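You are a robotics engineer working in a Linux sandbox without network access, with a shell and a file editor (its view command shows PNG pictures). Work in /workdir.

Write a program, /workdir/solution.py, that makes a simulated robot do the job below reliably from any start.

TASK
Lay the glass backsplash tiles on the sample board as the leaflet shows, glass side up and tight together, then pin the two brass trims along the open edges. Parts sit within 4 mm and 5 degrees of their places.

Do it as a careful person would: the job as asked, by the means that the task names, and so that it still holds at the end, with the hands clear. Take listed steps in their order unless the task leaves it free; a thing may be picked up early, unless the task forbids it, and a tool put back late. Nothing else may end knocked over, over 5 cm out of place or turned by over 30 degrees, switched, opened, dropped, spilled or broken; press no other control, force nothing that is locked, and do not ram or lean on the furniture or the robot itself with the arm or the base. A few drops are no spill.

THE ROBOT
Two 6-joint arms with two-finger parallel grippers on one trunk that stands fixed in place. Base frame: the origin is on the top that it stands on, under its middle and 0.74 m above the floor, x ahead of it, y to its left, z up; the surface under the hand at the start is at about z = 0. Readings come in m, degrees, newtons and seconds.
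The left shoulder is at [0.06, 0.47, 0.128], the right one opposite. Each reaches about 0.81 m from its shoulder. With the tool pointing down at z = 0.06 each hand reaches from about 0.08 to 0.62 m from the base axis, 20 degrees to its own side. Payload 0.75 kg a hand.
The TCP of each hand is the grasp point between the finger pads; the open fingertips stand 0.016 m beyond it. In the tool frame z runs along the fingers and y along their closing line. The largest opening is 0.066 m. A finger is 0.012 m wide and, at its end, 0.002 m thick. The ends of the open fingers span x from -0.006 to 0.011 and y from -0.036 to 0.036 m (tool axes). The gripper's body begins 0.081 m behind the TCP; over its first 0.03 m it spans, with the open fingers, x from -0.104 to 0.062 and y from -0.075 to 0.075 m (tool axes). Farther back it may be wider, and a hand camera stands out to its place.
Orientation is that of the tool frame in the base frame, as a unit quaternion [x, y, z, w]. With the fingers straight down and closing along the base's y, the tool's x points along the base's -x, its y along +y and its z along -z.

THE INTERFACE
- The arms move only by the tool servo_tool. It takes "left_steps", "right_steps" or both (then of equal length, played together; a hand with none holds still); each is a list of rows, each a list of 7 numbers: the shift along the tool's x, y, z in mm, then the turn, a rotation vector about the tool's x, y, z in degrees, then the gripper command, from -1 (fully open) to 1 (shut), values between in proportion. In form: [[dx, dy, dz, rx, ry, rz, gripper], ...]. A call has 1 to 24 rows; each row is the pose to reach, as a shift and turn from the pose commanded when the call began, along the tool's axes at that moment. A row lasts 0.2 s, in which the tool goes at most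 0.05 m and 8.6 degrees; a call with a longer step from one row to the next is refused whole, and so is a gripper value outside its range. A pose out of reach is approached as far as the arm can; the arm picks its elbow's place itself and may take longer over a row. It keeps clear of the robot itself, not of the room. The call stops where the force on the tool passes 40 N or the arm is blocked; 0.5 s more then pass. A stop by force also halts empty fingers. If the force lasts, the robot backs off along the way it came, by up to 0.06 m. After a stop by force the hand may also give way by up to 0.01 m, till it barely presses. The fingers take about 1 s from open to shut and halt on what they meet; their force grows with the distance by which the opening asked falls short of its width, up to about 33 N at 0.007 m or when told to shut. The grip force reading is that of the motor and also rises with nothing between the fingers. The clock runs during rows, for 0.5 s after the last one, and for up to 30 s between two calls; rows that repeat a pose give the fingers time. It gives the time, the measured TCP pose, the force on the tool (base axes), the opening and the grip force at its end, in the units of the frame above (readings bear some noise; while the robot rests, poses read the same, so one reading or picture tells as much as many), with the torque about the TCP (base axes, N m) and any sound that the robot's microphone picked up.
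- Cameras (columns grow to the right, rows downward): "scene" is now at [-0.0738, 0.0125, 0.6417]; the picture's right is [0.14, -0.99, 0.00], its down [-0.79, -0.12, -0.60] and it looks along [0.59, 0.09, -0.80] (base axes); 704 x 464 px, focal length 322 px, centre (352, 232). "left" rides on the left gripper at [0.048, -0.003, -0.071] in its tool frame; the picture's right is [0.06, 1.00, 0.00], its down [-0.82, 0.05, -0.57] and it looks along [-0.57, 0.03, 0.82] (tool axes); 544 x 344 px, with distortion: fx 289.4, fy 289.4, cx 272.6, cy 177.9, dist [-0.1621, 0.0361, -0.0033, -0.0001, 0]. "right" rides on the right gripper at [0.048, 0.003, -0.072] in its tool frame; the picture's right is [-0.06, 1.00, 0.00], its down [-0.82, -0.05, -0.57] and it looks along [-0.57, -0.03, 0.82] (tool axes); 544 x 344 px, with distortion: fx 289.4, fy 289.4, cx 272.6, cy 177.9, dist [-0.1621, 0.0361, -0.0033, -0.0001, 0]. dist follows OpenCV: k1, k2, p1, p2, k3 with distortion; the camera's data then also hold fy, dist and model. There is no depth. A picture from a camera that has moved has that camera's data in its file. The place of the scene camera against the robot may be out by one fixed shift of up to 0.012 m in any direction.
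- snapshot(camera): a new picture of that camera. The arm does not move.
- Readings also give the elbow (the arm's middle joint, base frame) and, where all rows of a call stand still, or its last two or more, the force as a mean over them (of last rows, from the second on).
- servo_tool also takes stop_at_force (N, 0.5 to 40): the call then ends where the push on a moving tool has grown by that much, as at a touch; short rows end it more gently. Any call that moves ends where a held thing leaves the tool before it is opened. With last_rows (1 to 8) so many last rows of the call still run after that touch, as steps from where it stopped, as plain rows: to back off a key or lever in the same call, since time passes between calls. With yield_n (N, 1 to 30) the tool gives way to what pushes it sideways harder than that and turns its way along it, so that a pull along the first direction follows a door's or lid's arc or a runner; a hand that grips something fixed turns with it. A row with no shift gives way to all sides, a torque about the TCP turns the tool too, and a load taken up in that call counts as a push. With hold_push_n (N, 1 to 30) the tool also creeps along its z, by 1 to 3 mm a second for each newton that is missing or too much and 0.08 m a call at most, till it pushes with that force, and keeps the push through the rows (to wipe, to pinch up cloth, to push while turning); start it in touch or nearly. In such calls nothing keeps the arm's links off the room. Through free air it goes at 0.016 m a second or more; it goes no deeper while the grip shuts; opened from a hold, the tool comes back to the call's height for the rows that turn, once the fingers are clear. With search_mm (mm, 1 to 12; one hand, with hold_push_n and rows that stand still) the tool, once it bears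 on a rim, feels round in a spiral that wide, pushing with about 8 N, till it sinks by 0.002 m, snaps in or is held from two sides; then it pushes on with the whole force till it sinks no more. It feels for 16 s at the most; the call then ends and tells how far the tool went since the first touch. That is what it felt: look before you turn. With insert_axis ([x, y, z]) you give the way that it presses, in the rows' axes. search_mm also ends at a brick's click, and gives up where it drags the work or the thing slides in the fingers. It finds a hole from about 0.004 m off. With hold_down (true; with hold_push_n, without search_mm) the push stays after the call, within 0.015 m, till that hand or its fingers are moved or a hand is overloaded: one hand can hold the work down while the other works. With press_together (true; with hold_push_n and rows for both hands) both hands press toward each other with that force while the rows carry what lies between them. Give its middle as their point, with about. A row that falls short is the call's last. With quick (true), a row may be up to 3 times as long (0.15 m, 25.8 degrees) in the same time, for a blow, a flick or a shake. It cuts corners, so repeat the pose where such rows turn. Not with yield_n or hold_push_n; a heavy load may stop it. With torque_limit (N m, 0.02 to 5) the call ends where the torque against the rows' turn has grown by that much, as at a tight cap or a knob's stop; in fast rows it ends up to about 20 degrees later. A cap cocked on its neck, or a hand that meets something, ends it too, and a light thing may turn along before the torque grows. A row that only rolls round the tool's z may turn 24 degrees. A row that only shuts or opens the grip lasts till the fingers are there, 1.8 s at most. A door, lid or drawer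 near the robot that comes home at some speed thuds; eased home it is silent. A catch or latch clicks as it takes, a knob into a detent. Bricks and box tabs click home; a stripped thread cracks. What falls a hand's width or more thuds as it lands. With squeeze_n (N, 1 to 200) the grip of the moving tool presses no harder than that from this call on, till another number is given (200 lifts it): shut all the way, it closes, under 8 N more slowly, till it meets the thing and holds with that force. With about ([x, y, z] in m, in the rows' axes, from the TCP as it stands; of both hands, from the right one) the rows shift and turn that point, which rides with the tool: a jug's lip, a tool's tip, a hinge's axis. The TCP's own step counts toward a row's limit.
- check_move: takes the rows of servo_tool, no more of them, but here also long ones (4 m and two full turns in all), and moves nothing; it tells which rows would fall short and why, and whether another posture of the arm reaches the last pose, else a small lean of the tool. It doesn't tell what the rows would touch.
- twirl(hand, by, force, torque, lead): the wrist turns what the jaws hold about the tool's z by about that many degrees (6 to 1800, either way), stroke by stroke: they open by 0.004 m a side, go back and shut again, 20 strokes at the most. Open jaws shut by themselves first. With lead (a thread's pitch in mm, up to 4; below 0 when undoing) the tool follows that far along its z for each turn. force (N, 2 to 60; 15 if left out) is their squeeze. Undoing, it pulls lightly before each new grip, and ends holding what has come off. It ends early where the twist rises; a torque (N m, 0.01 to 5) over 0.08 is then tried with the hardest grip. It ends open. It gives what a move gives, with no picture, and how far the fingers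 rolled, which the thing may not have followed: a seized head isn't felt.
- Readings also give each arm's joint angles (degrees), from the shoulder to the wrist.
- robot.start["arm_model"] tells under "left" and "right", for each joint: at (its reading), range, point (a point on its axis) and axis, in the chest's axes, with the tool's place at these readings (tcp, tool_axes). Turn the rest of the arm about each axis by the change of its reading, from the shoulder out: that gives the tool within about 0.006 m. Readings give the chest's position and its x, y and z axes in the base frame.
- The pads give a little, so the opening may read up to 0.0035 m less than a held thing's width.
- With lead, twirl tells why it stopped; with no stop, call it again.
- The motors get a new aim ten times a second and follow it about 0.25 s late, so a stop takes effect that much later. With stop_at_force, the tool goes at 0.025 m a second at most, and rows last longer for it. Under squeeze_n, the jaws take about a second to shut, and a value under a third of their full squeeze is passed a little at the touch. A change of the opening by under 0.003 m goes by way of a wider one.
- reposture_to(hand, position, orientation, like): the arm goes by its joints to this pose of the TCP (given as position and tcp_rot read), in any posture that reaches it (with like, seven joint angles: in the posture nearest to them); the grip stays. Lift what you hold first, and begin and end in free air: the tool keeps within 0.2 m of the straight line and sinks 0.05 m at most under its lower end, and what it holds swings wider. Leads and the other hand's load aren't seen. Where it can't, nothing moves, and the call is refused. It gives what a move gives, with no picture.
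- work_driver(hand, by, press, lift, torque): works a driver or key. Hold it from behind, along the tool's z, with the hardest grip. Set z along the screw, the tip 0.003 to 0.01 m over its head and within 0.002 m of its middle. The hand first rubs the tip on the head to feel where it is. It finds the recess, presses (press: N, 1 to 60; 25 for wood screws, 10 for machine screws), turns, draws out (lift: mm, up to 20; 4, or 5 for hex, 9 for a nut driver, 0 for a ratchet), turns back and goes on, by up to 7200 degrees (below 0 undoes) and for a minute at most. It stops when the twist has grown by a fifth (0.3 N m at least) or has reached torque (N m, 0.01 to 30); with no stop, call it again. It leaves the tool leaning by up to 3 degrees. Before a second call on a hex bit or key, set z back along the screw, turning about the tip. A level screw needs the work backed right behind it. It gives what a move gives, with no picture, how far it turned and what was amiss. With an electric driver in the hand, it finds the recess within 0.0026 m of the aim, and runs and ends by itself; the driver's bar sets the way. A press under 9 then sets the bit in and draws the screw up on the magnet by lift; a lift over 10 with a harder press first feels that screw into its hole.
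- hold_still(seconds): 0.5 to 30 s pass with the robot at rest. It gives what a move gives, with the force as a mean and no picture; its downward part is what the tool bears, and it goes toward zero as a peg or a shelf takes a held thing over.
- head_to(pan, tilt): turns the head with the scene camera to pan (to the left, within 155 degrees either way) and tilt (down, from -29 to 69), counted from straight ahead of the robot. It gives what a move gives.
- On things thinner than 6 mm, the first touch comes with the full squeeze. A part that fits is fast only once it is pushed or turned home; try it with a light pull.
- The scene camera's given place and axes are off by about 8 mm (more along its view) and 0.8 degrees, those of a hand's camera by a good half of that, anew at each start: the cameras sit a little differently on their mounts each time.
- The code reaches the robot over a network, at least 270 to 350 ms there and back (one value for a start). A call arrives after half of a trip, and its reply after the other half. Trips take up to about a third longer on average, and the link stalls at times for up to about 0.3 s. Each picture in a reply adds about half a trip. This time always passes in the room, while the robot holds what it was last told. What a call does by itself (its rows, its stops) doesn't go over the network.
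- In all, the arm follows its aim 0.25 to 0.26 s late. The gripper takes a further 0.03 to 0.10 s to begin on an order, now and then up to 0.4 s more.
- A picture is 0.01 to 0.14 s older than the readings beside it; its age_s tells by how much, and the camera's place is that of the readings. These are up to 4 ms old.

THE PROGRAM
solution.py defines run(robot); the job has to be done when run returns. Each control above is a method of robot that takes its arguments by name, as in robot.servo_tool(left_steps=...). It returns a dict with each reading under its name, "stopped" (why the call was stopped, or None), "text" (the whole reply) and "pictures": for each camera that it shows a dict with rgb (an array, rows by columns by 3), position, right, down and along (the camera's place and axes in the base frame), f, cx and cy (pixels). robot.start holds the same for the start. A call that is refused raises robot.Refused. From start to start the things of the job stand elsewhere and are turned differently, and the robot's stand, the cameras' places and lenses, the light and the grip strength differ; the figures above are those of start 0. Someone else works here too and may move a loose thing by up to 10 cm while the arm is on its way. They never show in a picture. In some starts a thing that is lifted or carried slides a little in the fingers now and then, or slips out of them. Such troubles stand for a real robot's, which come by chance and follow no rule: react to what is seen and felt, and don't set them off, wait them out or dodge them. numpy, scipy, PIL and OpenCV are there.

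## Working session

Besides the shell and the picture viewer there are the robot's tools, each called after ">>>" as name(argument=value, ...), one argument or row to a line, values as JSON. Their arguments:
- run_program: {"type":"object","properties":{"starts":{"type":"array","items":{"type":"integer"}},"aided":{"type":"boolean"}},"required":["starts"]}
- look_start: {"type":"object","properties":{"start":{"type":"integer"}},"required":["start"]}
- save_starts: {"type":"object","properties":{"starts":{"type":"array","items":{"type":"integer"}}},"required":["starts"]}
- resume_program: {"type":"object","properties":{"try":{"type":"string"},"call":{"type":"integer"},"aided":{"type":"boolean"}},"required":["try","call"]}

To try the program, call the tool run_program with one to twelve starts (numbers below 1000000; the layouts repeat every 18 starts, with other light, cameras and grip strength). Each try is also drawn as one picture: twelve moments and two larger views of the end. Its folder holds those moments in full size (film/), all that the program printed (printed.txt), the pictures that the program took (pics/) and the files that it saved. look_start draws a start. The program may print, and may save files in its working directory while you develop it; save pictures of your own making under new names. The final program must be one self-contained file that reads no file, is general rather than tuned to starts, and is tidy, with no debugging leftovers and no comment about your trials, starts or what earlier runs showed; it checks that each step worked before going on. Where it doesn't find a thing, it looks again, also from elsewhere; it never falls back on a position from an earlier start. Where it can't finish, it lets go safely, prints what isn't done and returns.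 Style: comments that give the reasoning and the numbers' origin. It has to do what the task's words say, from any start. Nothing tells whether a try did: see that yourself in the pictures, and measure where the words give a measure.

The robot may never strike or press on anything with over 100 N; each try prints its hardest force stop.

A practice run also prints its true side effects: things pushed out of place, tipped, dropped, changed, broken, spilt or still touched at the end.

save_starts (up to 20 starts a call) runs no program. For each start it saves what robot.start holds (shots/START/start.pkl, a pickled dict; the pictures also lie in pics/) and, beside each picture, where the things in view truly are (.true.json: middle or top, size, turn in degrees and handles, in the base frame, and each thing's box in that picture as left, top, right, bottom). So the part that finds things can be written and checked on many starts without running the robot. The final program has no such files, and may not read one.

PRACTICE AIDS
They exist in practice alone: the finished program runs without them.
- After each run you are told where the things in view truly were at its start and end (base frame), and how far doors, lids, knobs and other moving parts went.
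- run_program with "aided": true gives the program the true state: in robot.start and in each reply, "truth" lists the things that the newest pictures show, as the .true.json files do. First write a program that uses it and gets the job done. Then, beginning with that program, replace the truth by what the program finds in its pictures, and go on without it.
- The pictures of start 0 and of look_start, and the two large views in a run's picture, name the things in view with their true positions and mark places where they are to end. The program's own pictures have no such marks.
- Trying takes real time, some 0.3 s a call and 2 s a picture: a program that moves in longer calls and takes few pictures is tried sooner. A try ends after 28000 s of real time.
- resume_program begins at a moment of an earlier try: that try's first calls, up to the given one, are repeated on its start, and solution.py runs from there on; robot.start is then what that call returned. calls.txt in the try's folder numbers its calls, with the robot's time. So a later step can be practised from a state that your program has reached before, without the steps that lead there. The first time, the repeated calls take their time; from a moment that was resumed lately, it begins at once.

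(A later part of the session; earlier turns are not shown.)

```bash
cd /workdir && cat src/p3_arm.py src/p4_things.py
```

```text
# ---------------------------------------------------------------------------
# Moving an arm
# ---------------------------------------------------------------------------

# Friction stops each joint this far short of its command, whichever way it
# goes (measured from commands and readings). At the shoulder it grows with reach.
JOINT_LAG = np.array([0.13, 0.5, 0.33, 0.12, 0.15, 0.2]) * DEG
JOINT_LAG_PER_METRE = np.array([0, 1.25, 0, 0, 0, 0]) * DEG
# The joints give like springs (N m per radian, measured by pressing on the table).
JOINT_STIFFNESS = np.array([143, 380, 380, 80, 240, 10])
ROW_SHIFT, ROW_TURN, CALL_ROWS = 49 * MM, 8.4 * DEG, 24  # the limits of servo_tool
TRAVEL_STEP, CAREFUL_STEP, SLIDE_STEP = 30 * MM, 8 * MM, 3.5 * MM  # per row of 0.2 s
SAFE_LEEWAY = 8 * DEG  # what JOINT_LOW and JOINT_HIGH leave to the real limits


class Trouble(Exception):
    """A step didn't work out."""


class OutOfTime(Exception):
    """Trying again has gone on for too long."""


class Arm:
    """One arm. Poses are true ones: its calibration is added to what it reads."""

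    def __init__(self, robot, side):
        self.robot, self.side = robot, side
        self.offsets = np.zeros(6)
        self.mount, self.cast = given_mount(side), None
        self.read(robot.start)
        self.opening = self.gap
        self.command, self.command_known = self.reading, False
        self.load = None

    def read(self, reply):
        self.reading = shift(*reply[self.side + "_position"])
        self.reading[:3, :3] = Rotation.from_quat(reply[self.side + "_tcp_rot"]).as_matrix()
        self.gap = reply[self.side + "_finger_gap"]
        self.time = reply["time_s"]

    @property
    def joints(self):
        return backward(self.side, self.reading @ TCP_TO_HAND) + self.offsets

    @property
    def hand(self):
        return forward(self.side, self.joints)

    def solve(self, hand, leeway=0.0):
        """The true joints for a pose, or None if they aren't within their ranges."""
        joints = backward(self.side, hand)
        if joints is None:
            return None
        read = joints - self.offsets
        return joints if np.all((read > JOINT_LOW - leeway) & (read < JOINT_HIGH + leeway)) else None

    def picture(self):
        data = self.robot.snapshot(camera=self.side)["pictures"][self.side]
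        # The arm settles a little after a call, so the picture's own pose is the fresher reading.
        camera = frame(np.array([data["right"], data["down"], data["along"]]).T, data["position"])
        self.reading = camera @ inverse(TCP_TO_HAND @ given_mount(self.side))
        return Picture(data, self.mount, self.hand, self.gap, self.cast)

    def line(self, start, goal, step):
        """Joints along a straight line of the hand, turning as the joints would by themselves."""
        end = self.solve(goal, SAFE_LEEWAY / 2)
        if end is None:
            raise Trouble(f"the {self.side} arm can't reach {np.round(goal[:3, 3], 3)}")
        begin = forward(self.side, start)
        count = math.ceil(max(distance(begin, goal) / step, np.abs(end - start).max() / (6 * DEG), 1))
        swung, straight = np.linspace(start, end, count + 1)[1:], []
        for joints, place in zip(swung, np.linspace(begin[:3, 3], goal[:3, 3], count + 1)[1:]):
            pose = forward(self.side, joints)
            pose[:3, 3] = place
            straight.append(self.solve(pose, SAFE_LEEWAY))
        return list(swung) if any(joints is None for joints in straight) else straight

    def give(self, joints, force):
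        """How far beyond the joints their command must lie for the hand to push with a force."""
        place = forward(self.side, joints)[:3, 3]
        levers = [(forward(self.side, joints + 1e-6 * step)[:3, 3] - place) / 1e-6 for step in np.eye(6)]
        return np.array(levers) @ force / JOINT_STIFFNESS

    def move(self, *legs, pressing=False, force=None, **options):
        """Plays legs in order, each a pose to travel to, a (pose, step) pair or a new opening.

        With a force, the hand ends by pushing with it. Merely aiming beyond a stop
        would push askew, as the arm is four times softer sideways than along its reach.
        """
        legs = [(leg, TRAVEL_STEP) if isinstance(leg, np.ndarray) else leg for leg in legs]
        joints, rows = self.joints, []
        for leg, following in zip(legs, legs[1:] + [None]):
            if not isinstance(leg, tuple):
                self.opening = leg
                rows.append((rows[-1][0] if rows else self.command, leg))
                continue
            goal, step = leg
            lag = JOINT_LAG + JOINT_LAG_PER_METRE * np.linalg.norm(goal[:3, 3] - shoulder(self.side))
            for ahead in self.line(joints, goal, step):
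                lead = lag * np.clip((ahead - joints) / (0.04 * DEG), -1, 1)
                rows.append((self._tool(ahead + lead), self.opening))
                joints = ahead
            if following is None and force is not None:
                rows += [(self._tool(joints + lead + share * self.give(joints, force)), self.opening) for share in (0.35, 0.7, 1, 1)]
            elif not isinstance(following, tuple) or following[1] < step:
                # The joints need 0.4 s to catch up. Then the command falls back
                # to where they are, or they would slowly creep on toward it.
                rows += [rows[-1]] * 2 + [(self._tool(joints), self.opening)]
        stopped = self.play(rows, **options)
        if stopped:
            raise Trouble(f"the {self.side} arm {stopped}")
        if not pressing and force is None:
            # The robot doesn't tell its command, but in free air the reading now shows it.
            drift = to_step(inverse(self.command) @ self.reading)
            self.command = self.command @ to_pose(drift * (0.6 if self.command_known else 1))
            self.command_known = True

    def wipe(self, goal, force):
        """Slides the fingertips to a goal, pushing down with a force whatever the height does. Five still rows find the touch."""
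        self.move(*[self.opening] * 5, (goal, SLIDE_STEP), pressing=True, hold_push_n=force)
        self.command, self.command_known = self.reading, False

    def reach(self, goal, within):
        """Corrects what a move has left of its error. A degree counts as 1.7 mm."""
        for _ in range(3):
            if np.linalg.norm(to_step(inverse(self.hand) @ goal) * np.repeat([1, 0.1], 3)) > within:
                self.move(goal)

    @property
    def holding(self):
        """The pads give, so the gap reads up to 3.5 mm less than what they hold."""
        return self.load is not None and -5 * MM < self.gap - self.load.width < 2.5 * MM

    def _tool(self, joints):
        return forward(self.side, joints - self.offsets) @ inverse(TCP_TO_HAND)

    def _steps(self, rows):
        """(tool pose, opening) rows as the robot takes them."""
        return {self.side + "_steps": [(to_step(inverse(self.command) @ pose) / np.repeat([MM, DEG], 3)).round(3).tolist()
                                       + [float(np.clip(1 - 2 * opening / FULL_GAP, -1, 1))] for pose, opening in rows]}

    def allowed(self, hands):
        """Asks the robot how many of some poses it would let the open hand pass through, counted from the first."""
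        path = [self.solve(hand, SAFE_LEEWAY) for hand in hands]
        path = list(itertools.takewhile(lambda joints: joints is not None, path))
        # A first row half way there keeps each turn under half a circle.
        rows = [(self._tool(joints), FULL_GAP) for joints in [(self.joints + path[0]) / 2] + path]
        short = re.search(r"fall short: row ([\d, ]+)", self.robot.check_move(**self._steps(rows))["text"])
        numbers = [int(number) for number in re.findall(r"\d+", short[1])] if short else []
        return min([number - 2 for number in numbers if number > 1] + [len(path)])

    def play(self, rows, **options):
        """Sends (tool pose, opening) rows, split as the robot's limits ask. Returns why it stopped short, or None."""
        fine, last = [], self.command
        for pose, opening in rows:
            step = to_step(inverse(last) @ pose)
            count = math.ceil(max(np.linalg.norm(step[:3]) / ROW_SHIFT, np.linalg.norm(step[3:]) / ROW_TURN, 1))
            fine += [(last @ to_pose(step * (k + 1) / count), opening) for k in range(count)]
            last = pose
        for first in range(0, len(fine), CALL_ROWS):
            chunk = fine[first:first + CALL_ROWS]
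            try:
                reply = self.robot.servo_tool(**self._steps(chunk), **options)
            except self.robot.Refused as refusal:
                return f"was refused a move: {refusal}"
            self.read(reply)
            self.command, self.opening = chunk[-1]
            if reply["stopped"] or "out of reach" in reply["text"]:
                self.command, self.command_known = self.reading, False
                return reply["stopped"] or "fell short of its goal"
        return None


# ---------------------------------------------------------------------------
# Where things are
# ---------------------------------------------------------------------------

# The joints read off by constant angles, drawn anew at each start. With those
# known, the hand's pose is still out by about this much, changing with posture.
OFFSET_SIGMA = np.array([1.5, 1.5, 1.5, 3, 3, 3]) * DEG
LEFT_OVER = spread(1.8, 0.45)
# The share of an outline that has to lie on edges. Chance fits are more likely the
# wider the search; a part's fit may be weaker, as its colour is checked too.
SURE_SUPPORT, GOOD_SUPPORT, FAIR_SUPPORT = 0.8, 0.72, 0.6


class Calibration:
    """A Kalman filter over both arms' joint offsets and the board's place and heading."""

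    def __init__(self):
        self.state = np.zeros(15)
        self.covariance = np.diag(np.r_[OFFSET_SIGMA, OFFSET_SIGMA, 1, 1, 10] ** 2)

    def board(self, state=None):
        x, y, angle = (self.state if state is None else state)[12:]
        return shift(x, y, BOARD_TOP) @ turn(2, angle)

    def learn(self, arm, fit):
        """Takes in a fit of the board, made where the arm now stands. False if it makes no sense."""
        own = slice(0, 6) if arm.side == "left" else slice(6, 12)
        read, seen = arm.joints - arm.offsets, inverse(arm.hand) @ fit.pose

        def miss(state):
            return to_step(inverse(forward(arm.side, read + state[own]) @ seen) @ self.board(state))

        # Second try: the board is loose, and may have been moved since the last view.
        for moved in (self.covariance[12, 12] == 1, True):
            prior, covariance = self.state.copy(), self.covariance.copy()
            if moved:
                prior[12:] = *fit.pose[:2, 3], heading(fit.pose)
                covariance[12:, 12:] += np.diag([0.1, 0.1, 0.5]) ** 2
            state = prior
            for _ in range(3):
                slopes = np.array([miss(state + 1e-6 * step) - miss(state) for step in np.eye(15)]).T / 1e-6
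                surprise = slopes @ (state - prior) - miss(state)
                weights = np.linalg.inv(slopes @ covariance @ slopes.T + fit.covariance + LEFT_OVER)
                gain = covariance @ slopes.T @ weights
                state = prior + gain @ surprise
            if surprise @ weights @ surprise < 30:  # chi-square, 6 degrees of freedom
                self.state, self.covariance = state, covariance - gain @ slopes @ covariance
                return True
        return False


def refit(picture, shape, guess, prior, slack, covers=(), least=GOOD_SUPPORT):
    """Fits a shape where it should be, and also with the slack that a nudge would need. None if neither fits."""
    near, far = (fit_shape(picture, shape, guess, prior + more, covers) for more in (0, slack))
    # The far fit mustn't win merely by hiding a part of its outline.
    better = far.support > max(near.support + 0.05, least + 0.1) and (far.seen > 0.85 * near.seen or near.support < least)
    fit = far if better else near
    return fit if fit.support > least and fit.seen > 60 else None


class Thing:
    """The board or a loose part, followed from picture to picture."""

    least_support = GOOD_SUPPORT

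    def __init__(self, pose, covariance, seen_from=None):
        self.pose, self.covariance, self.seen_from = pose, covariance, seen_from

    def follow(self, picture, shape, slack, covers=()):
        """Returns the support that the picture gives; zero if it doesn't show the thing."""
        # The hand's hidden error changes with its way since the last picture.
        way = np.ones(6) if self.seen_from is None else to_step(inverse(self.seen_from) @ picture.hand)
        share = min(1.0, np.linalg.norm(way[:3]) / 0.1 + np.linalg.norm(way[3:]) / 0.5)
        prior = self.covariance + share * LEFT_OVER + spread(0.3, 0.1)
        fit = refit(picture, shape, self.pose, prior, slack, covers, self.least_support)
        if fit:
            self.pose, self.covariance, self.seen_from = fit.pose, fit.covariance, picture.hand
        return fit.support if fit else 0.0


class Part(Thing):
    """A loose part. Its colour is voted on by all pictures of it."""

    least_support = FAIR_SUPPORT

    def __init__(self, kind, pose, covariance, seen_from=None, rank=(True, 1.0), astray=False):
        super().__init__(pose, covariance, seen_from)
        self.kind, self.rank, self.astray = kind, rank, astray
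        self.votes = {}
        # A glimpse tells neither where a part ends, nor which way up a trim lies.
        self.examined = kind in TILE_KINDS and rank[0]

    def vote(self, shades):
        for colour, shade in shades.items():
            self.votes[colour] = self.votes.get(colour, 0) + shade
        self.kind = max((kind for kind in TILE_KINDS + TRIM_KINDS if kind.size == self.kind.size),
                        key=lambda kind: self.votes[kind.colour])

    def overlaps(self, other):
        return any(box_distance(part_box(a.kind), (inverse(level(a.pose)) @ b.pose)[:3, 3] * (1, 1, 0)) < 6 * MM
                   and abs(a.pose[2, 3] - b.pose[2, 3]) < 0.03 for a, b in ((self, other), (other, self)))


class Load:
    """A part in the fingers. hold is its pose in the hand's frame."""

    def __init__(self, part, hand):
        self.part, self.kind, self.taken_at = part, part.kind, hand
        # Shutting puts the part midway between the pads and square to them.
        hold = inverse(hand) @ part.pose
        across = int(np.abs(hold[1, :3]).argmax())
        self.width = self.kind.size[across]
        normal = hold[:3, across] * np.sign(hold[1, across])
        self.hold = to_pose(np.r_[0, 0, 0, np.cross(normal, (0, 1, 0))]) @ hold
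        self.hold[1, 3] = 0

    def follow(self, picture):
        """Between the pads it can only slide and swing in their plane."""
        into_part = np.kron(np.eye(2), self.hold[:3, :3].T)
        prior, slack = (into_part @ covariance @ into_part.T
                        for covariance in (spread(1.5, 0.6, 1.2, 0.6, 1.2, 0.5), spread(6, 0.5, 4, 1, 6, 0.5)))
        fit = refit(picture, part_shape(self.kind), picture.hand @ self.hold, prior, slack, least=FAIR_SUPPORT)
        if fit:
            self.hold = inverse(picture.hand) @ fit.pose
        return fit is not None


def guess_spread(picture, guess, *sigmas):
    """The covariance of a guess whose height was assumed: if it lies lower, it is farther along the line of sight."""
    ray = picture.camera[:3, 3] - guess[:3, 3]
    ray = guess[:3, :3].T @ ray * 12 * MM / ray[2]
    covariance = spread(*sigmas)
    covariance[:3, :3] += np.outer(ray, ray)
    return covariance


def sighted_parts(picture, kind, count, tilt):
    """Fits of the parts of one kind that a picture shows, with their looks. They may lie tilted by about tilt degrees."""
    for guess in part_guesses(picture, kind, 24 * MM, count):  # the usual height of a part's middle
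        prior = guess_spread(picture, guess, 13.5 if kind in TRIM_KINDS else 6, 6, 4, tilt, tilt, 5)
        fit = fit_shape(picture, part_shape(kind), guess, prior)
        seen = looks(picture, kind, fit.pose)
        # The mosaic's many short edges never all show, and chance doesn't make such a pattern.
        sure = fit.support > (GOOD_SUPPORT if kind == MOSAIC else SURE_SUPPORT)
        if sure and fit.seen > 120 and -8 * MM < fit.pose[2, 3] < 55 * MM and max(seen.shades.values()) > 0.2:
            yield fit, seen


def tumbled_tiles(picture, kind):
    """Tiles that may lie steeply tilted, on edge or face down. Their glass or backing then shows, maybe foreshortened."""
    length, width, thickness = kind.size
    for (colour, side), share in itertools.product(((kind.colour, 1), ("white", -1)), (1, 0.55)):
        patch = Kind(kind.name, (length, width * share, thickness), colour)
        turns = same_looks(patch)
        for guess, turned, roll in itertools.product(part_guesses(picture, patch, 18 * MM, 3), turns[:len(turns) // 2], range(30, 360, 30)):
            pose = guess @ turned @ turn(0, roll * DEG)
            ray = picture.camera[:3, 3] - pose[:3, 3]
            # The share of the width that this side would cover in a view from above.
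            if abs(side * pose[:3, 2] @ ray / ray[2] - share) < 0.35:
                fit = fit_shape(picture, part_shape(kind), pose, guess_spread(picture, pose, 5, 5, 5, 12, 8, 8))
                if fit.support > GOOD_SUPPORT and fit.seen > 120 and apply(fit.pose, box_corners(part_box(kind)))[:, 2].min() > -8 * MM:
                    yield Part(kind, fit.pose, fit.covariance, picture.hand, rank=(True, 2.0))


def bar_shape(length):
    return part_shape(SHORT_TRIM._replace(size=(length,) + SHORT_TRIM.size[1:]))


def trace_bar(picture, guess):
    """Follows a brass bar both ways from a guess at a piece of it.

    Returns the middle and the length of the stretch that shows, and whether both of its ends do.
    """
    pose = guess
    for length, prior in ((0.1, spread(0.1, 8, 8, 1, 3, 5)), (0.15, spread(0.1, 2, 8, 1, 3, 1.5))):
        pose = fit_shape(picture, bar_shape(length), pose, prior).pose
    outline = Outline(picture, bar_shape(0.6), pose)
    strength = outline.strengths(3)[0].max(1)
    # Evidence for the bar at every 4 mm: the two long edges together. What doesn't show counts nothing.
    cells = np.round((outline.points[:, 0] + 0.3) / (4 * MM)).astype(int)
    evidence = np.bincount(cells, ramp(strength, 0.08, 0.3) - 0.55, 151)
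    shown = np.bincount(cells, minlength=151) >= 2
    total = np.r_[0, np.cumsum(np.where(shown, evidence, -0.01))]
    gains = total[None, 76:] - total[:76, None]
    first, last = np.unravel_index(gains.argmax(), gains.shape) + np.array([0, 76])
    ended = shown[max(first - 3, 0):first].all() and shown[last:last + 3].all()
    return pose @ shift((first + last - 1) * 2 * MM - 0.3), (last - first) * 4 * MM, ended


def measure_trim(picture, middle, length):
    """The kind and the fit of a trim that was traced from end to end, or None."""
    eye = picture.camera[:3, 3]
    for kind in TRIM_KINDS:
        # It looks longer or shorter than it is if it lies nearer or farther than guessed.
        pose = shift(*(middle[:3, 3] - eye) * (kind.size[0] / length - 1)) @ middle
        if -15 * MM < pose[2, 3] < 60 * MM:
            fit = fit_shape(picture, part_shape(kind), pose, spread(2.5, 3, 6, 1, 3, 0.7))
            if fit.support > GOOD_SUPPORT:
                return kind, fit
    return None


def pin_signs(picture, kind, pose):
    """How clearly pins show at both ends of a trim, were it rolled by 1, 2 or 3 quarter turns.

    A pin differs from what lies 9 mm before and after it along the bar; shadows and glare are wider.
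    """
    signs = []
    for quarters in (1, 2, 3):
        patch = np.array([(x, y, z) for x in range(-4, 5) for y in (-1.5, 0, 1.5) for z in (1, 3, 5, 7)]) * MM
        ends = []
        for foot in pin_feet(kind):
            here, before, after = (sample(picture.rgb, picture.pixels(apply(pose @ turn(0, quarters * math.pi / 2), foot + patch + (x, 0, 0))))
                                   for x in (0, -9 * MM, 9 * MM))
            outside = np.maximum(np.maximum(np.minimum(before, after) - here, here - np.maximum(before, after)), 0)
            # The mean over the pin's length, at the place along the bar where it is greatest.
            ends.append(np.linalg.norm(outside, axis=1).reshape(9, -1).mean(1).max())
        signs.append(min(ends))
    return np.array(signs)


def find_mount(arm):
    """Finds where the camera truly sits, from the open fingers in its picture."""
    picture = arm.picture()
    picture.camera, picture.free[4:-4, 4:-4] = arm.mount, 1
    # The task gives about 4 mm and 0.4 degrees for this error.
    turned = adjoint(arm.mount)
    fit = fit_shape(picture, finger_shape(arm.gap), np.eye(4), turned @ spread(4, 4, 5.5, 0.3, 0.3, 0.3) @ turned.T)
    if fit.support > 0.85:
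        arm.mount = inverse(fit.pose) @ arm.mount
    return fit.support > 0.85


def find_board(picture, shape, covers=(), near=None):
    """The best fit of the board anywhere in a picture, or None."""
    wide = spread(12, 12, 12, 4, 4, 5)
    fits = [] if near is None else [fit_shape(picture, shape, near, wide, covers)]
    if not fits or fits[0].support < 0.85:
        fits += [fit_shape(picture, shape, guess, wide, covers) for guess in board_guesses(picture)]
    fits = [fit for fit in fits if fit.support > GOOD_SUPPORT and fit.seen > 500 and fit.covariance[:2, :2].trace() < (3 * MM) ** 2]
    return max(fits, key=lambda fit: fit.support, default=None)


def hand_pose(x, y, z, facing, lean=0.0):
    """A hand whose camera faces this way; the fingers lean that way too by lean."""
    return shift(x, y, z) @ turn(2, facing) @ turn(1, -lean) @ POINTING_DOWN


def vantage(target, height, facing, lean):
    """The hand at a height, with a point just under the fingertips in its picture."""
    hand = hand_pose(0, 0, height, facing, lean)
    eye, ray = apply(hand, (0.044, 0, -0.087)), hand[:3, :3] @ (-0.35, 0, 1)
    return shift(*(target - eye - ray * (target[2] - eye[2]) / ray[2])) @ hand
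```

```bash
cd /workdir && cat src/p5_plan.py
```

```text
# ---------------------------------------------------------------------------
# Choosing arm, grip and way
# ---------------------------------------------------------------------------

HOVER = 42 * MM
LOWEST_HOVER = 68 * MM  # a carried trim's pins then clear a trim on its cradles by 14 mm
# Leaning the hand lengthens the reach. Beyond these its cameras come near the parts.
LEANS = np.array([0, 8, -8, 16, -16, 23, -23, 30]) * DEG
# The fingertips go this far under a part's top, so that a trim's pins are well
# in before a finger meets the tiles; but they stay a little over a tile's underside.
GRIP_DEPTH, UNDER_FINGERS = 8.5 * MM, 1.7 * MM
# Two hands on one part grip this far to either side of its middle, which leaves 12 mm between their fingers.
SHARED_GRIP = 15 * MM
# How much wider than a part the fingers open to take it, and what less room costs.
FINGER_PLAYS = [16 * MM, 8 * MM]
CRAMPED = dict(zip(FINGER_PLAYS + [0.0], (0, 2, 20)))

Grip = namedtuple("Grip", "side lean along")
# A way to do something: what it costs, the arm, its poses there, and whatever else the planner needs.
Way = namedtuple("Way", "cost arm hands detail")


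def above(hand):
    return shift(z=max(HOVER, LOWEST_HOVER - hand[2, 3])) @ hand


def grip_pose(kind, lean, along=0.0):
    """The hand in a part's frame: it grips across the width and faces along x."""
    depth = min(GRIP_DEPTH, kind.size[2] - UNDER_FINGERS)
    height = kind.size[2] / 2 - depth + TIP_HALF_WIDTH * abs(math.sin(lean))
    return shift(along, 0, height) @ turn(1, -lean) @ POINTING_DOWN


class Room:
    """What stands up from the table and has to be kept clear of."""

    # The camera mast and the arms' feet: x, y, radius, height.
    POSTS = [(0, 0, 0.06, 0.7), (0.06, 0.47, 0.085, 0.16), (0.06, -0.47, 0.085, 0.16)]
    HAND = np.r_[box_corners(HAND_BODY), [(0, -0.036, 0), (0, 0.036, 0)]]
    # The robot won't bring a low hand too near the mast or its own foot. By check_move, the
    # limit lies up to 0.19 and 0.23 m from their axes, depending on how the hand is turned.
    MAST_REACH, FOOT_REACH = 0.205, 0.25
    # Room to spare toward them, for the hand's error, and what it costs to have no more than that.
    MARGINS, CROWDED = np.array([0, 5, 10, 16]) * MM, [9, 4, 1.2, 0]
    CLEAR_HEIGHT = 55 * MM  # of a carried part, over whatever lies on the table

    def __init__(self):
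        self.leaflet = np.array([0.4, 0.05])
        self.left_wall = 0.59  # it can't be nearer than the left arm's foot allows
        self.snags, self.drags = [], []

    def put_leaflet_behind(self, board):
        """The leaflet's stand begins 45 mm or more beyond the board, and about in line with it."""
        self.leaflet = np.array([apply(board, box_corners(SLAB))[:, 0].max() + 0.04, board[1, 3]])

    def find_left_wall(self, picture):
        """The wall lies at least as far out as the table's wood is seen to go."""
        ys = np.arange(self.left_wall, 0.85, 5 * MM)
        points = np.array([[(x, y, 0) for x in np.arange(0.15, 0.7, 10 * MM)] for y in ys])
        pixels = picture.pixels(points)
        shown = picture.shows(pixels) & (np.linalg.norm(points - picture.camera[:3, 3], axis=2) < 0.5)
        wood = (sample(picture.colours["wood"], pixels) * shown).sum(1)
        self.left_wall = ys[wood > np.maximum(6, shown.sum(1) / 2)].max(initial=self.left_wall)

    def intrusion(self, points):
        """How deep the worst of some points reaches into anything."""
        x, y, z = points.T
        # The stand is 0.42 m wide and 0.27 m high, and its face leans back by 30 degrees.
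        depths = [np.minimum.reduce([x - self.leaflet[0] - 0.6 * z, 0.26 - np.abs(y - self.leaflet[1]), 0.29 - z])]
        depths += [np.minimum(radius - np.hypot(x - a, y - b), height - z) for a, b, radius, height in self.POSTS]
        # Ornaments stand in the far right corner; walls run along the back and the left.
        depths += [np.minimum.reduce([x - 0.5, -0.42 - y, 0.22 - z]), x - 0.76, y - self.left_wall + 15 * MM]
        return max(0.0, np.max(depths))

    def bulk(self, side, joints):
        """The outermost points of the hand, and of the elbow, which swings out to the wall as the hand comes near."""
        elbow = apply(turn(2, joints[0]) @ turn(1, joints[1]), (0, 0, 0.3)) + shoulder(side) + (0, 0.045, 0)
        return np.r_[apply(forward(side, joints), self.HAND), [elbow]]

    @contextlib.contextmanager
    def wary(self, hand):
        """If what is done at a pose goes wrong, it likely would again: later plans shun that pose."""
        try:
            yield
        except Trouble:
            self.snags.append(hand)
            raise

    def strain(self, arm, *hands):
        """A cost for working at poses: infinite out of reach, about 1 for a mild drawback."""
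        joints = [arm.solve(hand) for hand in hands]
        if any(angles is None for angles in joints):
            return math.inf
        # A straight elbow makes the hand unsteady, a twisted wrist means long turns.
        stretch = ramp(min(angles[2] for angles in joints), 70 * DEG, 32 * DEG)
        # The fingers at a snag again count once, with the same lean twice.
        snags = sum(math.exp(-(distance(hands[0], snag) / (12 * MM)) ** 2) * (1 + (hands[0][:3, 2] @ snag[:3, 2] > 0.98))
                    for snag in self.snags if abs(hands[0][:3, 1] @ snag[:3, 1]) > 0.9)
        # A hand that is rolled to suit a tilted part may lower its body's flank onto the board.
        flank = hands[0][2, 3] + HAND_BODY.high[2] * hands[0][2, 2] - HAND_BODY.high[1] * abs(hands[0][2, 1])
        return (3 * stretch ** 2 + 0.4 * (joints[0][5] / math.pi) ** 2 + 3 * snags + 10 * ramp(flank, 40 * MM, 15 * MM)
                + self.intrusion(np.concatenate([self.bulk(arm.side, angles) for angles in joints])) / (8 * MM))

    def ranked(self, options, wanted):
        """Sorts ways to work low over the table by their full cost, and drops the impossible ones.

        Near its own body the robot is asked about each, till an arm has as many good ways as wanted.
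        """
        options = [way._replace(cost=way.cost + self.strain(way.arm, *way.hands, *map(above, way.hands))) for way in options]
        kept, good = [], Counter()
        for way in sorted((way for way in options if way.cost < math.inf), key=lambda way: way.cost):
            inside, axis, hand = max(((reach - math.dist(axis, hand[:2, 3]), axis, hand) for hand in way.hands for axis, reach
                                      in (((0, 0), self.MAST_REACH), (shoulder(way.arm.side)[:2], self.FOOT_REACH))), key=lambda each: each[0])
            if inside < 0:
                kept.append(way)
            elif good[way.arm] < wanted:
                inward = (axis - hand[:2, 3]) / math.dist(axis, hand[:2, 3])
                # Friction makes the command lie about 3 mm lower than the hand.
                count = way.arm.allowed([above(hand)] + [shift(*margin * inward, -3 * MM) @ hand for margin in self.MARGINS])
                good[way.arm] += count > len(self.MARGINS)
                if count > 1:
                    kept.append(way._replace(cost=way.cost + self.CROWDED[count - 2]))
        return sorted(kept, key=lambda way: way.cost)

    def route(self, arm, goal, carried):
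        """Poses on the way to a goal, the goal last. carried are points that ride with the hand."""
        start, end = arm.hand, arm.solve(goal, SAFE_LEEWAY / 2)
        if end is None:
            return [goal]

        def via(x, y, share, z=None):
            pose = forward(arm.side, arm.joints + share * (end - arm.joints))
            pose[:3, 3] = x, y, start[2, 3] + share * (goal[2, 3] - start[2, 3]) if z is None else z
            return pose

        def cost(poses):
            joints, worst = arm.joints, 0.0
            for pose in poses:
                if arm.solve(pose, SAFE_LEEWAY / 2) is None:
                    return math.inf
                for joints in arm.line(joints, pose, TRAVEL_STEP):
                    load = apply(forward(arm.side, joints), carried)
                    worst = max(worst, self.intrusion(np.r_[self.bulk(arm.side, joints), load]), self.CLEAR_HEIGHT - load[:, 2].min(initial=1))
            return worst + len(poses) * MM

        (x0, y0), (x1, y1) = start[:2, 3], goal[:2, 3]
        inner = np.clip(min(x0, x1), 0.24, 0.34)
        routes = [[goal], [via(x0, y1, 0.7), goal], [via(x1, y0, 0.3), goal], [via(inner, y0, 0.2), via(inner, y1, 0.8), goal]]
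        # A trim that is turned up on the way needs half its length of height for that.
        routes += [[via(x, y, share, 0.2), goal] for x, y, share in ((x0, y0, 0.1), (x1, y1, 0.9), (inner, y0, 0.3), (inner, y1, 0.7))]
        return min(routes, key=cost)


def finger_play(obstacles, kind, pose, grip):
    """How much wider than a part the fingers can open without meeting any (box, pose); 0 if they have no room."""
    width = np.abs(grip[:3, 1]) @ kind.size
    for play in FINGER_PLAYS:
        # Heights are known to about 3 mm, so the finger's last 3 mm are left out.
        finger = np.array([(x, y, -z) for x in (-7, 0, 7) for y, z in ((-2, 3), (3, 3), (5.5, 8), (8, 13))]) * MM
        points = apply(pose @ grip, np.r_[on_finger(finger, width + play, 1), on_finger(finger, width + play, -1)])
        if all(box_distance(box, apply(inverse(place), points)).min() > 0 for box, place in obstacles):
            return play
    return 0.0


def grips(room, arms, kind, pose, crosswise=True, obstacles=(), among=None):
    """For each grip that can be had on a part, its cost and the part's pose turned to suit it.

    Given grips to choose among, it is a quick check that keeps well away from the robot's body.
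    """
    options = []
    arms = [arm for arm in arms if np.linalg.norm(pose[:3, 3] - shoulder(arm.side)) < 0.74]
    # Off its middle a part tends to turn in the fingers, so that is a last resort. Trims are too heavy for much of it.
    offset, count = (SHARED_GRIP, 3) if kind.colour == "brass" else (min(25 * MM, kind.size[0] / 5), 5)
    for steps, turned in itertools.product([0, -1, 1, -2, 2][:count], same_looks(kind if crosswise else GREEN)):
        if among is not None and all(grip.along != steps * offset for grip in among):
            continue
        cramped = CRAMPED[finger_play(obstacles, kind, pose @ turned, grip_pose(kind, 0, steps * offset))] if obstacles else 0
        for arm, lean in itertools.product(arms, LEANS):
            grip = Grip(arm.side, lean, steps * offset)
            if among is None or grip in among:
                options.append(Way(cramped + (lean / (35 * DEG)) ** 2 + 1.7 * abs(steps), arm,
                                   [pose @ turned @ grip_pose(kind, lean, grip.along)], (grip, pose @ turned)))
    return {way.detail[0]: (way.cost, way.detail[1]) for way in reversed(room.ranked(options, 0 if among else 4))}


def cheapest(*sets):
    """The cost and the grip that suit some sets of grips best; the grip is None if they share none."""
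    return min([(sum(each[grip][0] for each in sets), grip) for grip in set.intersection(*map(set, sets))] or [(math.inf, None)])


def drags(room, arms, kind, pose, obstacles):
    """Offsets by which a part can be drawn aside, each with its cost and that of a grip there."""
    among = [Grip(side, lean, 0.0) for side in SIDES for lean in LEANS[[0, 3, 4, 7]]]
    outline = apply(pose, outline_points(kind.size[0] - 5 * MM, kind.size[1] - 5 * MM))

    def caught(points):
        return room.intrusion(points) // (10 * MM) + sum(np.sum(box_distance(box, apply(inverse(place), points)) == 0) for box, place in obstacles)

    for angle in np.arange(0, 360, 45) * DEG:
        direction = turn(2, heading(pose) + angle)[:3, 0]
        # Not all obstacles are known: sideways is the likelier way out, and no way should be tried twice.
        cost = 2 + 0.5 * abs(math.cos(angle)) + 3 * sum(math.dist(place, pose[:3, 3]) < 0.06 and direction @ tried > 0.5 for place, tried in room.drags)
        for length in (25 * MM, 50 * MM, 75 * MM, 100 * MM):
            if any(caught(outline + (length - back) * direction) > caught(outline) for back in (0, 12 * MM)):
                break
            there = grips(room, arms, kind, shift(*length * direction) @ level(pose), obstacles=obstacles, among=among)
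            yield cost + length / (60 * MM) + cheapest(there)[0], length * direction


def touching_poses(kind, pose):
    """Ways for the shut fingertips to rest on a part's top, as (cost, hand)."""
    for along, facing, lean in itertools.product((0, -0.35, 0.35), np.arange(0, 360, 45) * DEG, LEANS[[0, 3, 4, 7]]):
        top = apply(pose, (along * kind.size[0], 0, kind.size[2] / 2)) + (0, 0, TIP_HALF_WIDTH * abs(math.sin(lean)))
        yield (lean / (25 * DEG)) ** 2 + 8 * abs(along), hand_pose(*top, heading(pose) + facing, lean)


Handover = namedtuple("Handover", "cost giver first taker second meeting")


def plan_handover(room, arms, part, obstacles):
    """How one hand can lift a part that lies on its face or side, and hold it out for the other to take the right way up.

    first and second are the two hands in the part's frame, meeting is the part's pose in the air.
    """
    kind, rng = part.kind, np.random.default_rng(0)
    roll, lying = as_it_lies(kind, part.pose)
    firsts, seconds = ([rolled @ turned @ grip_pose(sized, lean, along)
                        for along in (SHARED_GRIP, -SHARED_GRIP) for turned in same_looks(sized) for lean in LEANS[[0, 3, 4, 6, 7]]]
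                       for rolled, sized in ((roll, lying), (np.eye(4), kind)))
    body = np.array(list(itertools.product(*np.linspace(HAND_BODY.low, HAND_BODY.high, 6).T)))
    lifts = []
    for giver, first in itertools.product(arms, firsts):
        hand = part.pose @ first
        cost = room.strain(giver, hand, above(hand)) + CRAMPED[finger_play(obstacles, kind, part.pose, first)]
        if cost < math.inf:
            # The second grip lies on the part's other half, and keeps the grippers' bodies apart.
            matches = [index for index, second in enumerate(seconds) if first[:2, 3] @ second[:2, 3] < -SHARED_GRIP ** 2 / 2
                       and box_distance(HAND_BODY, apply(inverse(first) @ second, body)).min() > 5 * MM]
            lifts.append((cost + 3 * (roll[:3, 2] @ first[:3, 0]) ** 2, giver, first, matches))
    least = min((lift[0] for lift in lifts), default=0)

    def strain(arm, hand):
        joints = arm.solve(hand)
        if joints is None:
            return math.inf
        # A hand that isn't pointing down may bring its body or its wrist near the table.
        bulk = apply(hand, np.r_[box_corners(HAND_BODY), box_corners(WRIST)])
        return (room.strain(arm, hand, hand @ shift(z=-HOVER)) + room.intrusion(bulk) / (8 * MM)
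                + 20 * ramp(bulk[:, 2].min(), 0.09, 0.04) + 0.2 * joints[3] ** 2 + ((joints[4] - 65 * DEG) / (45 * DEG)) ** 4)

    best = Handover(math.inf, *[None] * 5)
    # Few poses suit both arms, and which ones depends on how the part lies: so draw many between the arms.
    for _ in range(4000):
        if best.cost < least + 2.6:  # the meeting's height alone costs 1
            break
        meeting = shift(*rng.uniform((0.22, -0.12, 0.2), (0.42, 0.12, 0.33)))
        meeting[:3, :3] = Rotation.from_quat(rng.normal(size=4)).as_matrix()
        place_cost = room.intrusion(apply(meeting, box_corners(part_box(kind)))) / (4 * MM) + 5 * meeting[2, 3]
        for cost, giver, first, matches in lifts:
            if cost + place_cost < best.cost and (cost := cost + place_cost + strain(giver, meeting @ first)) < best.cost:
                taker = arms[arms[0] is giver]
                for second in (seconds[index] for index in matches):
                    total = cost + strain(taker, meeting @ second) + 3 * second[2, 0] ** 2
                    if total < best.cost:
                        best = Handover(total, giver, first, taker, second, meeting)
    return best


def resting_places(kind, laid):
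    """Flat places on the board to set a part down for the other hand, as (cost, pose)."""
    boxes = [SLAB] + RAILS + [slot_box(slot) for slot in laid]
    low, high = (np.array([getattr(box, end) for box in boxes]) for end in ("low", "high"))

    def heights(points, grown):
        inside = np.all((points[:, None, :2] >= low[:, :2] - grown) & (points[:, None, :2] <= high[:, :2] + grown), 2)
        return np.where(inside, high[:, 2], -1).max(1)

    length, width, thickness = kind.size
    # A trim stands on its pins, which have to miss all joints and holes.
    feet, legs, margin = outline_points(0.8 * length, 0.8 * width), 0.0, 0.1 * MM
    if kind in TRIM_KINDS:
        feet, legs, margin = pin_feet(kind), PIN_LENGTH, 7 * MM
    # The part itself, and the room that the open fingers need.
    needed = np.r_[outline_points(length, width), outline_points(12 * MM, width + 26 * MM)]
    for x, y, angle in itertools.product(np.arange(-140, 141, 20) * MM, np.arange(-105, 106, 15) * MM, np.arange(0, 180, 30) * DEG):
        pose = shift(x, y) @ turn(2, angle)
        points = apply(pose, feet)
        under = np.r_[heights(points, margin), heights(points, -margin if legs else margin)]
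        if under.min() < max(under.max(), 0) or np.linalg.norm(points[:, None, :2] - HOLES, axis=2).min() < 1.5 * margin:
            continue
        if heights(apply(pose, needed), 8 * MM).max() <= under[0] + 0.75 * legs:
            # Fingers may disturb laid tiles, so the bare board is better.
            yield (2.0 if under[0] > 0 else 0.0), shift(z=under[0] + legs + thickness / 2) @ pose


# A finger's near and far edge from its tip up, in the hand's frame.
FINGER_SIDES = np.r_[np.linspace((4.9, 0, 0), (14.1, 0, -46), 24), np.linspace((-4.9, 0, 0), (-21.5, 0, -46), 24)] * MM
PUSH_HEIGHT, PUSH_RUN_UP = 2 * MM, 9 * MM


def pushing_poses(direction):
    """Ways for both fingertips to touch a tile's edge at the origin from behind a direction, as (cost, hand).

    Two fingertips side by side push a tile square, where one would let it jam askew.
    """
    for sign, lean in itertools.product((1, -1), LEANS):
        hand = hand_pose(0, 0, 0, math.atan2(sign * direction[1], sign * direction[0]), lean)
        points = apply(hand, FINGER_SIDES)
        points[:, 2] += (raised := PUSH_HEIGHT - points[:, 2].min())
        ahead = (points[points[:, 2] < 8 * MM] @ direction).max()
        # Fingers that hang over the tile press it down more than they push it.
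        overhang = (points[points[:, 2] < 20 * MM] @ direction).max() - ahead
        # Facing the tile, the camera sees the rails behind it.
        cost = (lean / (35 * DEG)) ** 2 + 2 * ramp(overhang, 5 * MM, 10 * MM) + 0.5 * (sign < 0)
        yield cost, shift(*(-ahead * direction + (0, 0, raised))) @ hand
```

```bash
cd /workdir && cat src/p6_bench.py
```

```text
# ---------------------------------------------------------------------------
# Getting about the bench and looking at it
# ---------------------------------------------------------------------------

BOARD_SLACK, PART_SLACK = spread(4, 4, 3, 1, 1, 2), spread(8, 8, 4, 2, 2, 5)
# Views of the board from well spread postures show all six joint offsets:
# facing (from the line shoulder to board, degrees), lean (degrees), height.
CALIBRATION_VIEWS = [(0, -15, 0.2), (60, 0, 0.14), (110, -15, 0.13), (0, 25, 0.1), (-50, 0, 0.14), (-90, -15, 0.15)]
# Points that each hand looks at in a search, y counted to its own side; the trays' usual places first.
SEARCH_POINTS = [[(0.3, 0.3), (0.44, 0.3), (0.44, 0.46), (0.3, 0.48), (0.2, 0.44)],
                 [(0.3, 0.58), (0.46, 0.6), (0.56, 0.46), (0.52, 0.24), (0.38, 0.16), (0.22, 0.2), (0.16, 0.06)],
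                 [(0.2, 0.36), (0.37, 0.38), (0.37, 0.53), (0.5, 0.38), (0.5, 0.14), (0.3, 0.1), (0.16, 0.15)]]
VIEW_STRAIN = 3.5  # allows for a stretched arm, or for using up half of the room kept to the leaflet
PATIENCE = 4500  # s, three times what the job takes without troubles


class Bench:
    """The arms, and what is known of the things before them."""

    def __init__(self, robot):
        self.arms = [Arm(robot, side) for side in SIDES]
        self.room = Room()
        self.board = None
        self.laid, self.loose, self.lost = [], [], {}
        self.parked = set()
        self.deadline = self.arms[0].time + PATIENCE

    # Moving

    def go(self, arm, goal, alone=True):
        """Travels to a pose over the parts, once the other arm is out of the way."""
        for other in self.arms:
            if alone and other is not arm and other.side not in self.parked:
                self.park(other)
        self.parked.discard(arm.side)
        if arm.hand[2, 3] < LOWEST_HOVER - 10 * MM:
            arm.move((shift(z=LOWEST_HOVER - arm.hand[2, 3]) @ arm.hand, CAREFUL_STEP))
        carried = np.zeros((0, 3))
        if arm.load:
            carried = apply(arm.load.hold, box_corners(part_box(arm.load.kind)))
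        # With a load, a trouble is most likely a slip, which says nothing against the goal.
        with contextlib.nullcontext() if arm.load else self.room.wary(goal):
            arm.move(*self.room.route(arm, goal, carried))
        if arm.load and not arm.holding:
            raise Trouble(f"the {arm.load.kind.name} slipped out of the {arm.side} hand")

    def park(self, arm):
        self.go(arm, hand_pose(0.29, -0.47 * SIDES[arm.side], 0.15, 0), alone=False)
        self.parked.add(arm.side)

    def effort(self, arm, hand):
        """A cost for getting an arm to a pose, on the scale of Room.strain."""
        joints = arm.solve(hand)
        if joints is None:
            return math.inf
        return np.abs(joints - arm.joints).max() / (70 * DEG) + (arm.side in self.parked) * 1.5

    # Looking

    def views(self, target, height, facings=np.arange(0, 360, 30) * DEG, leans=(-15, 0, 15, 28)):
        """Vantages on a point as (arm, hand): the handiest first, then from other sides."""
        options = []
        for arm, facing, lean in itertools.product(self.arms, facings, leans):
            hand = vantage(target, height, facing, lean * DEG)
            strain = self.room.strain(arm, hand)
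            if strain < VIEW_STRAIN:
                options.append((strain + self.effort(arm, hand) + (lean / 30) ** 2 + 3 * bool(arm.load), facing, arm, hand))
        used = []
        for _, facing, arm, hand in sorted(options, key=lambda option: option[0]):
            if all(abs(wrap(facing - other)) > 50 * DEG for other in used):
                used.append(facing)
                yield arm, hand

    def look(self, arm, hand):
        if arm.time > self.deadline:
            raise OutOfTime("it is taking too long")
        if not arm.load:
            arm.opening = FULL_GAP
        self.go(arm, hand)
        return arm.picture()

    def covers(self, picture=None, arm=None):
        """The loose parts, and the one in the hand, as things that may hide others."""
        covers = [(part_box(part.kind), part.pose) for part in self.loose]
        if arm and arm.load:
            covers.append((part_box(arm.load.kind), picture.hand @ arm.load.hold))
        return covers

    def obstacles(self, part):
        """What may be in the way of fingers that take a part, as (box, pose)."""
        boxes = RAILS + [slot_box(slot) for slot in self.laid]
        if box_distance(SLAB, (inverse(self.board.pose) @ part.pose)[:3, 3] * (1, 1, 0)) > 0:
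            boxes.append(SLAB)
        return ([(box, self.board.pose) for box in boxes]
                + [(part_box(other.kind), other.pose) for other in self.loose if other is not part])

    def follow_board(self, arm, picture):
        return self.board.follow(picture, board_shape(self.laid), BOARD_SLACK, self.covers(picture, arm))

    def locate_board(self):
        """Finds the board anew, for it lies loose and may have been moved."""
        middle = np.array([0.33, 0.06, BOARD_TOP]) if self.board is None else self.board.pose[:3, 3]
        for aside in ((0, 0), (-0.09, 0), (0, -0.1), (0, 0.1)):
            for arm, hand in itertools.islice(self.views(middle + (*aside, 0), 0.17), 3):
                picture = self.look(arm, hand)
                fit = find_board(picture, board_shape(self.laid), self.covers(picture, arm), self.board and self.board.pose)
                if fit:
                    if self.board is None or apply(fit.pose, box_corners(SLAB))[:, 0].max() > self.room.leaflet[0]:
                        self.room.put_leaflet_behind(fit.pose)
                    self.board = Thing(fit.pose, fit.covariance, picture.hand)
                    return
        raise Trouble("the sample board wasn't found")

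    def calibrate(self):
        """Finds the cameras' mounts, the board, the joints' offsets, and the board's grey as each camera sees it."""
        for arm in self.arms:
            arm.opening = FULL_GAP
            self.park(arm)
            for facing in (40, -40, 90):
                if find_mount(arm):
                    break
                self.go(arm, hand_pose(*arm.hand[:3, 3], facing * DEG), alone=False)
        self.locate_board()
        calibration = Calibration()
        for arm in self.arms:
            greys = []
            for count, (facing, lean, height) in enumerate(CALIBRATION_VIEWS * 2):
                if count >= len(CALIBRATION_VIEWS) and len(greys) >= 5:
                    break
                middle = self.board.pose[:3, 3]
                out = (middle - shoulder(arm.side)) * (1, 1, 0)
                facing = math.atan2(out[1], out[0]) - SIDES[arm.side] * facing * DEG
                # If the board's middle is out of reach, a nearer part of it will do.
                hands = (vantage(middle - back * out, height + 0.02 * (count >= len(CALIBRATION_VIEWS)), facing, lean * DEG)
                         for back in np.arange(0, 0.35, 0.02))
                hand = next((hand for hand in hands if self.room.strain(arm, hand) < VIEW_STRAIN), None)
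                if hand is None:
                    continue
                picture = self.look(arm, hand)
                fit = find_board(picture, board_shape(), near=self.board.pose)
                if fit and calibration.learn(arm, fit):
                    greys.append(picture.hues_at(apply(fit.pose, outline_points(0.24, 0.17))))
                    self.board = Thing(calibration.board(), LEFT_OVER)
                    for each, offsets in zip(self.arms, calibration.state[:12].reshape(2, 6)):
                        each.offsets = offsets.copy()
            if len(greys) < 3:
                raise Trouble(f"the {arm.side} hand saw too little of the board to work by")
            arm.cast = np.median(np.concatenate(greys), 0)

    def is_fixed(self, picture, kind, pose):
        """Whether what looks like a loose part is a rail, a laid part or a drawing on the leaflet."""
        boxes = RAILS + [slot_box(slot) for slot in self.laid]
        eye = apply(inverse(self.board.pose), picture.camera[:3, 3])
        ends = apply(inverse(self.board.pose) @ pose, [(sign * kind.size[0] / 2, 0, kind.size[2] / 2) for sign in (-1, 1)])
        # A part's height and tilt are unsure, so follow the lines of sight to where it would lie on the board.
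        ends += (eye - ends) * (kind.size[2] - ends[:, 2:]) / (eye[2] - ends[:, 2:])
        x, y, _ = ends[1] - ends[0]
        square = kind in TRIM_KINDS or abs(math.sin(2 * math.atan2(y, x))) < 0.18
        margin = 8 * MM if kind in TRIM_KINDS else 2 * MM
        return (square and any(box.colour == kind.colour and box_distance(box, ends.mean(0)) < margin for box in boxes)
                or self.room.intrusion(pose[None, :3, 3]) > 0.03)

    def scan(self, picture, tilt=3):
        """Adds the parts in a picture to the loose ones. Of two sightings in one place, the better stays."""
        self.room.find_left_wall(picture)
        voted = []
        for kind in dict.fromkeys(slot.kind for slot in self.open_slots()):
            for fit, seen in sighted_parts(picture, kind, 4 + sum(slot.kind.colour == kind.colour for slot in self.laid), tilt):
                if self.is_fixed(picture, kind, fit.pose):
                    continue
                part = Part(kind, fit.pose, fit.covariance, picture.hand, (seen.whole, fit.support * min(1, fit.seen / 250)))
                rivals = [other for other in self.loose if part.overlaps(other)]
                part.votes = next((other.votes for other in rivals if other.kind.size == kind.size), {})
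                best = max(rivals + [part], key=lambda each: each.rank)
                self.loose = [other for other in self.loose if other not in rivals] + [best]
                if best.votes is part.votes:
                    best.vote({} if any(votes is best.votes for votes in voted) else seen.shades)
                    voted.append(best.votes)

    def is_open(self, slot):
        return not any(slot is done for done in self.laid)

    def open_slots(self):
        return [slot for slot in sum(ROWS, []) + TRIMS if self.is_open(slot)]

    def stock(self, kind):
        return [part for part in self.loose if part.kind == kind and part.examined]

    def search(self, enough, rounds=SEARCH_POINTS):
        """Looks over the table till enough() holds."""
        for points, arm in itertools.product(rounds, self.arms):
            for x, y in points:
                if enough():
                    return
                target = np.array([x, -SIDES[arm.side] * y, 0.024])
                out = target - shoulder(arm.side)
                hands = (vantage(target, 0.18, math.atan2(out[1], out[0]), lean * DEG) for lean in (-15, -5, 5, 15))
                hand = next((hand for hand in hands if self.room.strain(arm, hand) < VIEW_STRAIN), None)
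                if hand is not None:
                    self.scan(self.look(arm, hand))
        enough()

    def examine(self, glimpse):
        """Looks at a tile that was seen only in part. If no view shows its ends, it may adjoin its like."""
        self.loose.remove(glimpse)
        found = []
        for arm, hand in itertools.islice(self.views(glimpse.pose[:3, 3], 0.16, leans=(-15, 0, 15)), 3):
            self.scan(self.look(arm, hand), tilt=9 if glimpse.astray else 3)
            found = [part for part in self.loose if part.overlaps(glimpse) and part.kind in TILE_KINDS]
            if any(part.examined for part in found):
                break
        for part in found:
            part.examined, part.astray = True, glimpse.astray

    def find(self, kind):
        """Searches till a part of a kind is in stock, if there is one."""
        def found():
            for _ in range(3):
                glimpses = [part for part in self.loose if not part.examined and part.kind.colour == kind.colour
                            and (part.astray or not self.stock(kind))]
                if glimpses:
                    self.examine(max(glimpses, key=lambda part: (part.astray, part.kind == kind, part.rank)))
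            return self.stock(kind)

        self.search(found)
        if not self.stock(kind) and kind in self.lost:
            self.look_for(kind, self.lost[kind])
            found()

    def survey(self):
        self.search(lambda: False, SEARCH_POINTS[:1])

    def look_for(self, kind, place):
        """Searches around the place where a part went missing. It may have fallen, and moved others."""
        def reach(part):
            return math.dist(part.pose[:2, 3], place[:2])

        def is_new(part):
            return part.kind == kind and all(other.kind != kind or distance(part.pose, other.pose) > 0.015 for other in known)

        known = [part for part in self.loose if part.kind != kind or reach(part) > 0.02]
        self.loose, self.lost[kind] = [part for part in self.loose if reach(part) > 0.12], place
        if math.dist(place[:2], self.board.pose[:2, 3]) < 0.35:
            self.locate_board()
        pictures, found = [], None
        for arm, hand in itertools.islice(self.views(np.r_[place[:2], 0.024], 0.16, leans=(-15, 0, 15)), 4):
            pictures.append(self.look(arm, hand))
            self.scan(pictures[-1], tilt=9)
            found = min(filter(is_new, self.loose), key=lambda part: (not part.rank[0], reach(part)), default=None)
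            # White glass has the colour of a backing, so it takes more views to tell which side is up.
            if found and found.rank[0] and kind.colour != "white":
                break
        else:
            if kind in TILE_KINDS:
                found = self.find_tumbled(kind, pictures, known, found)
        if found:
            found.astray = True

    def find_tumbled(self, kind, pictures, known, rival):
        """The tile, however it lies, that several pictures agree on best. A rival may have been sighted face up."""
        def agreement(part):
            supports = [part.follow(picture, part_shape(kind), 0) for picture in pictures]
            return sum(support - FAIR_SUPPORT for support in supports if support) * (sum(support > GOOD_SUPPORT for support in supports) > 1)

        def alike(part, others):
            return [other for other in others if other.kind.colour in (kind.colour, "white") and other.overlaps(part)]

        parts = [part for picture in pictures for part in tumbled_tiles(picture, kind) if not alike(part, known)
                 and not any(self.is_fixed(picture, kind._replace(colour=colour), part.pose) for colour in (kind.colour, "white"))]
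        score, best = max(((agreement(part), part) for part in parts), key=lambda pair: pair[0], default=(0, None))
        if score <= (agreement(rival) + 0.05 if rival else 0):
            return rival
        self.loose = [other for other in self.loose if other not in alike(best, self.loose)] + [best]
        return best
```

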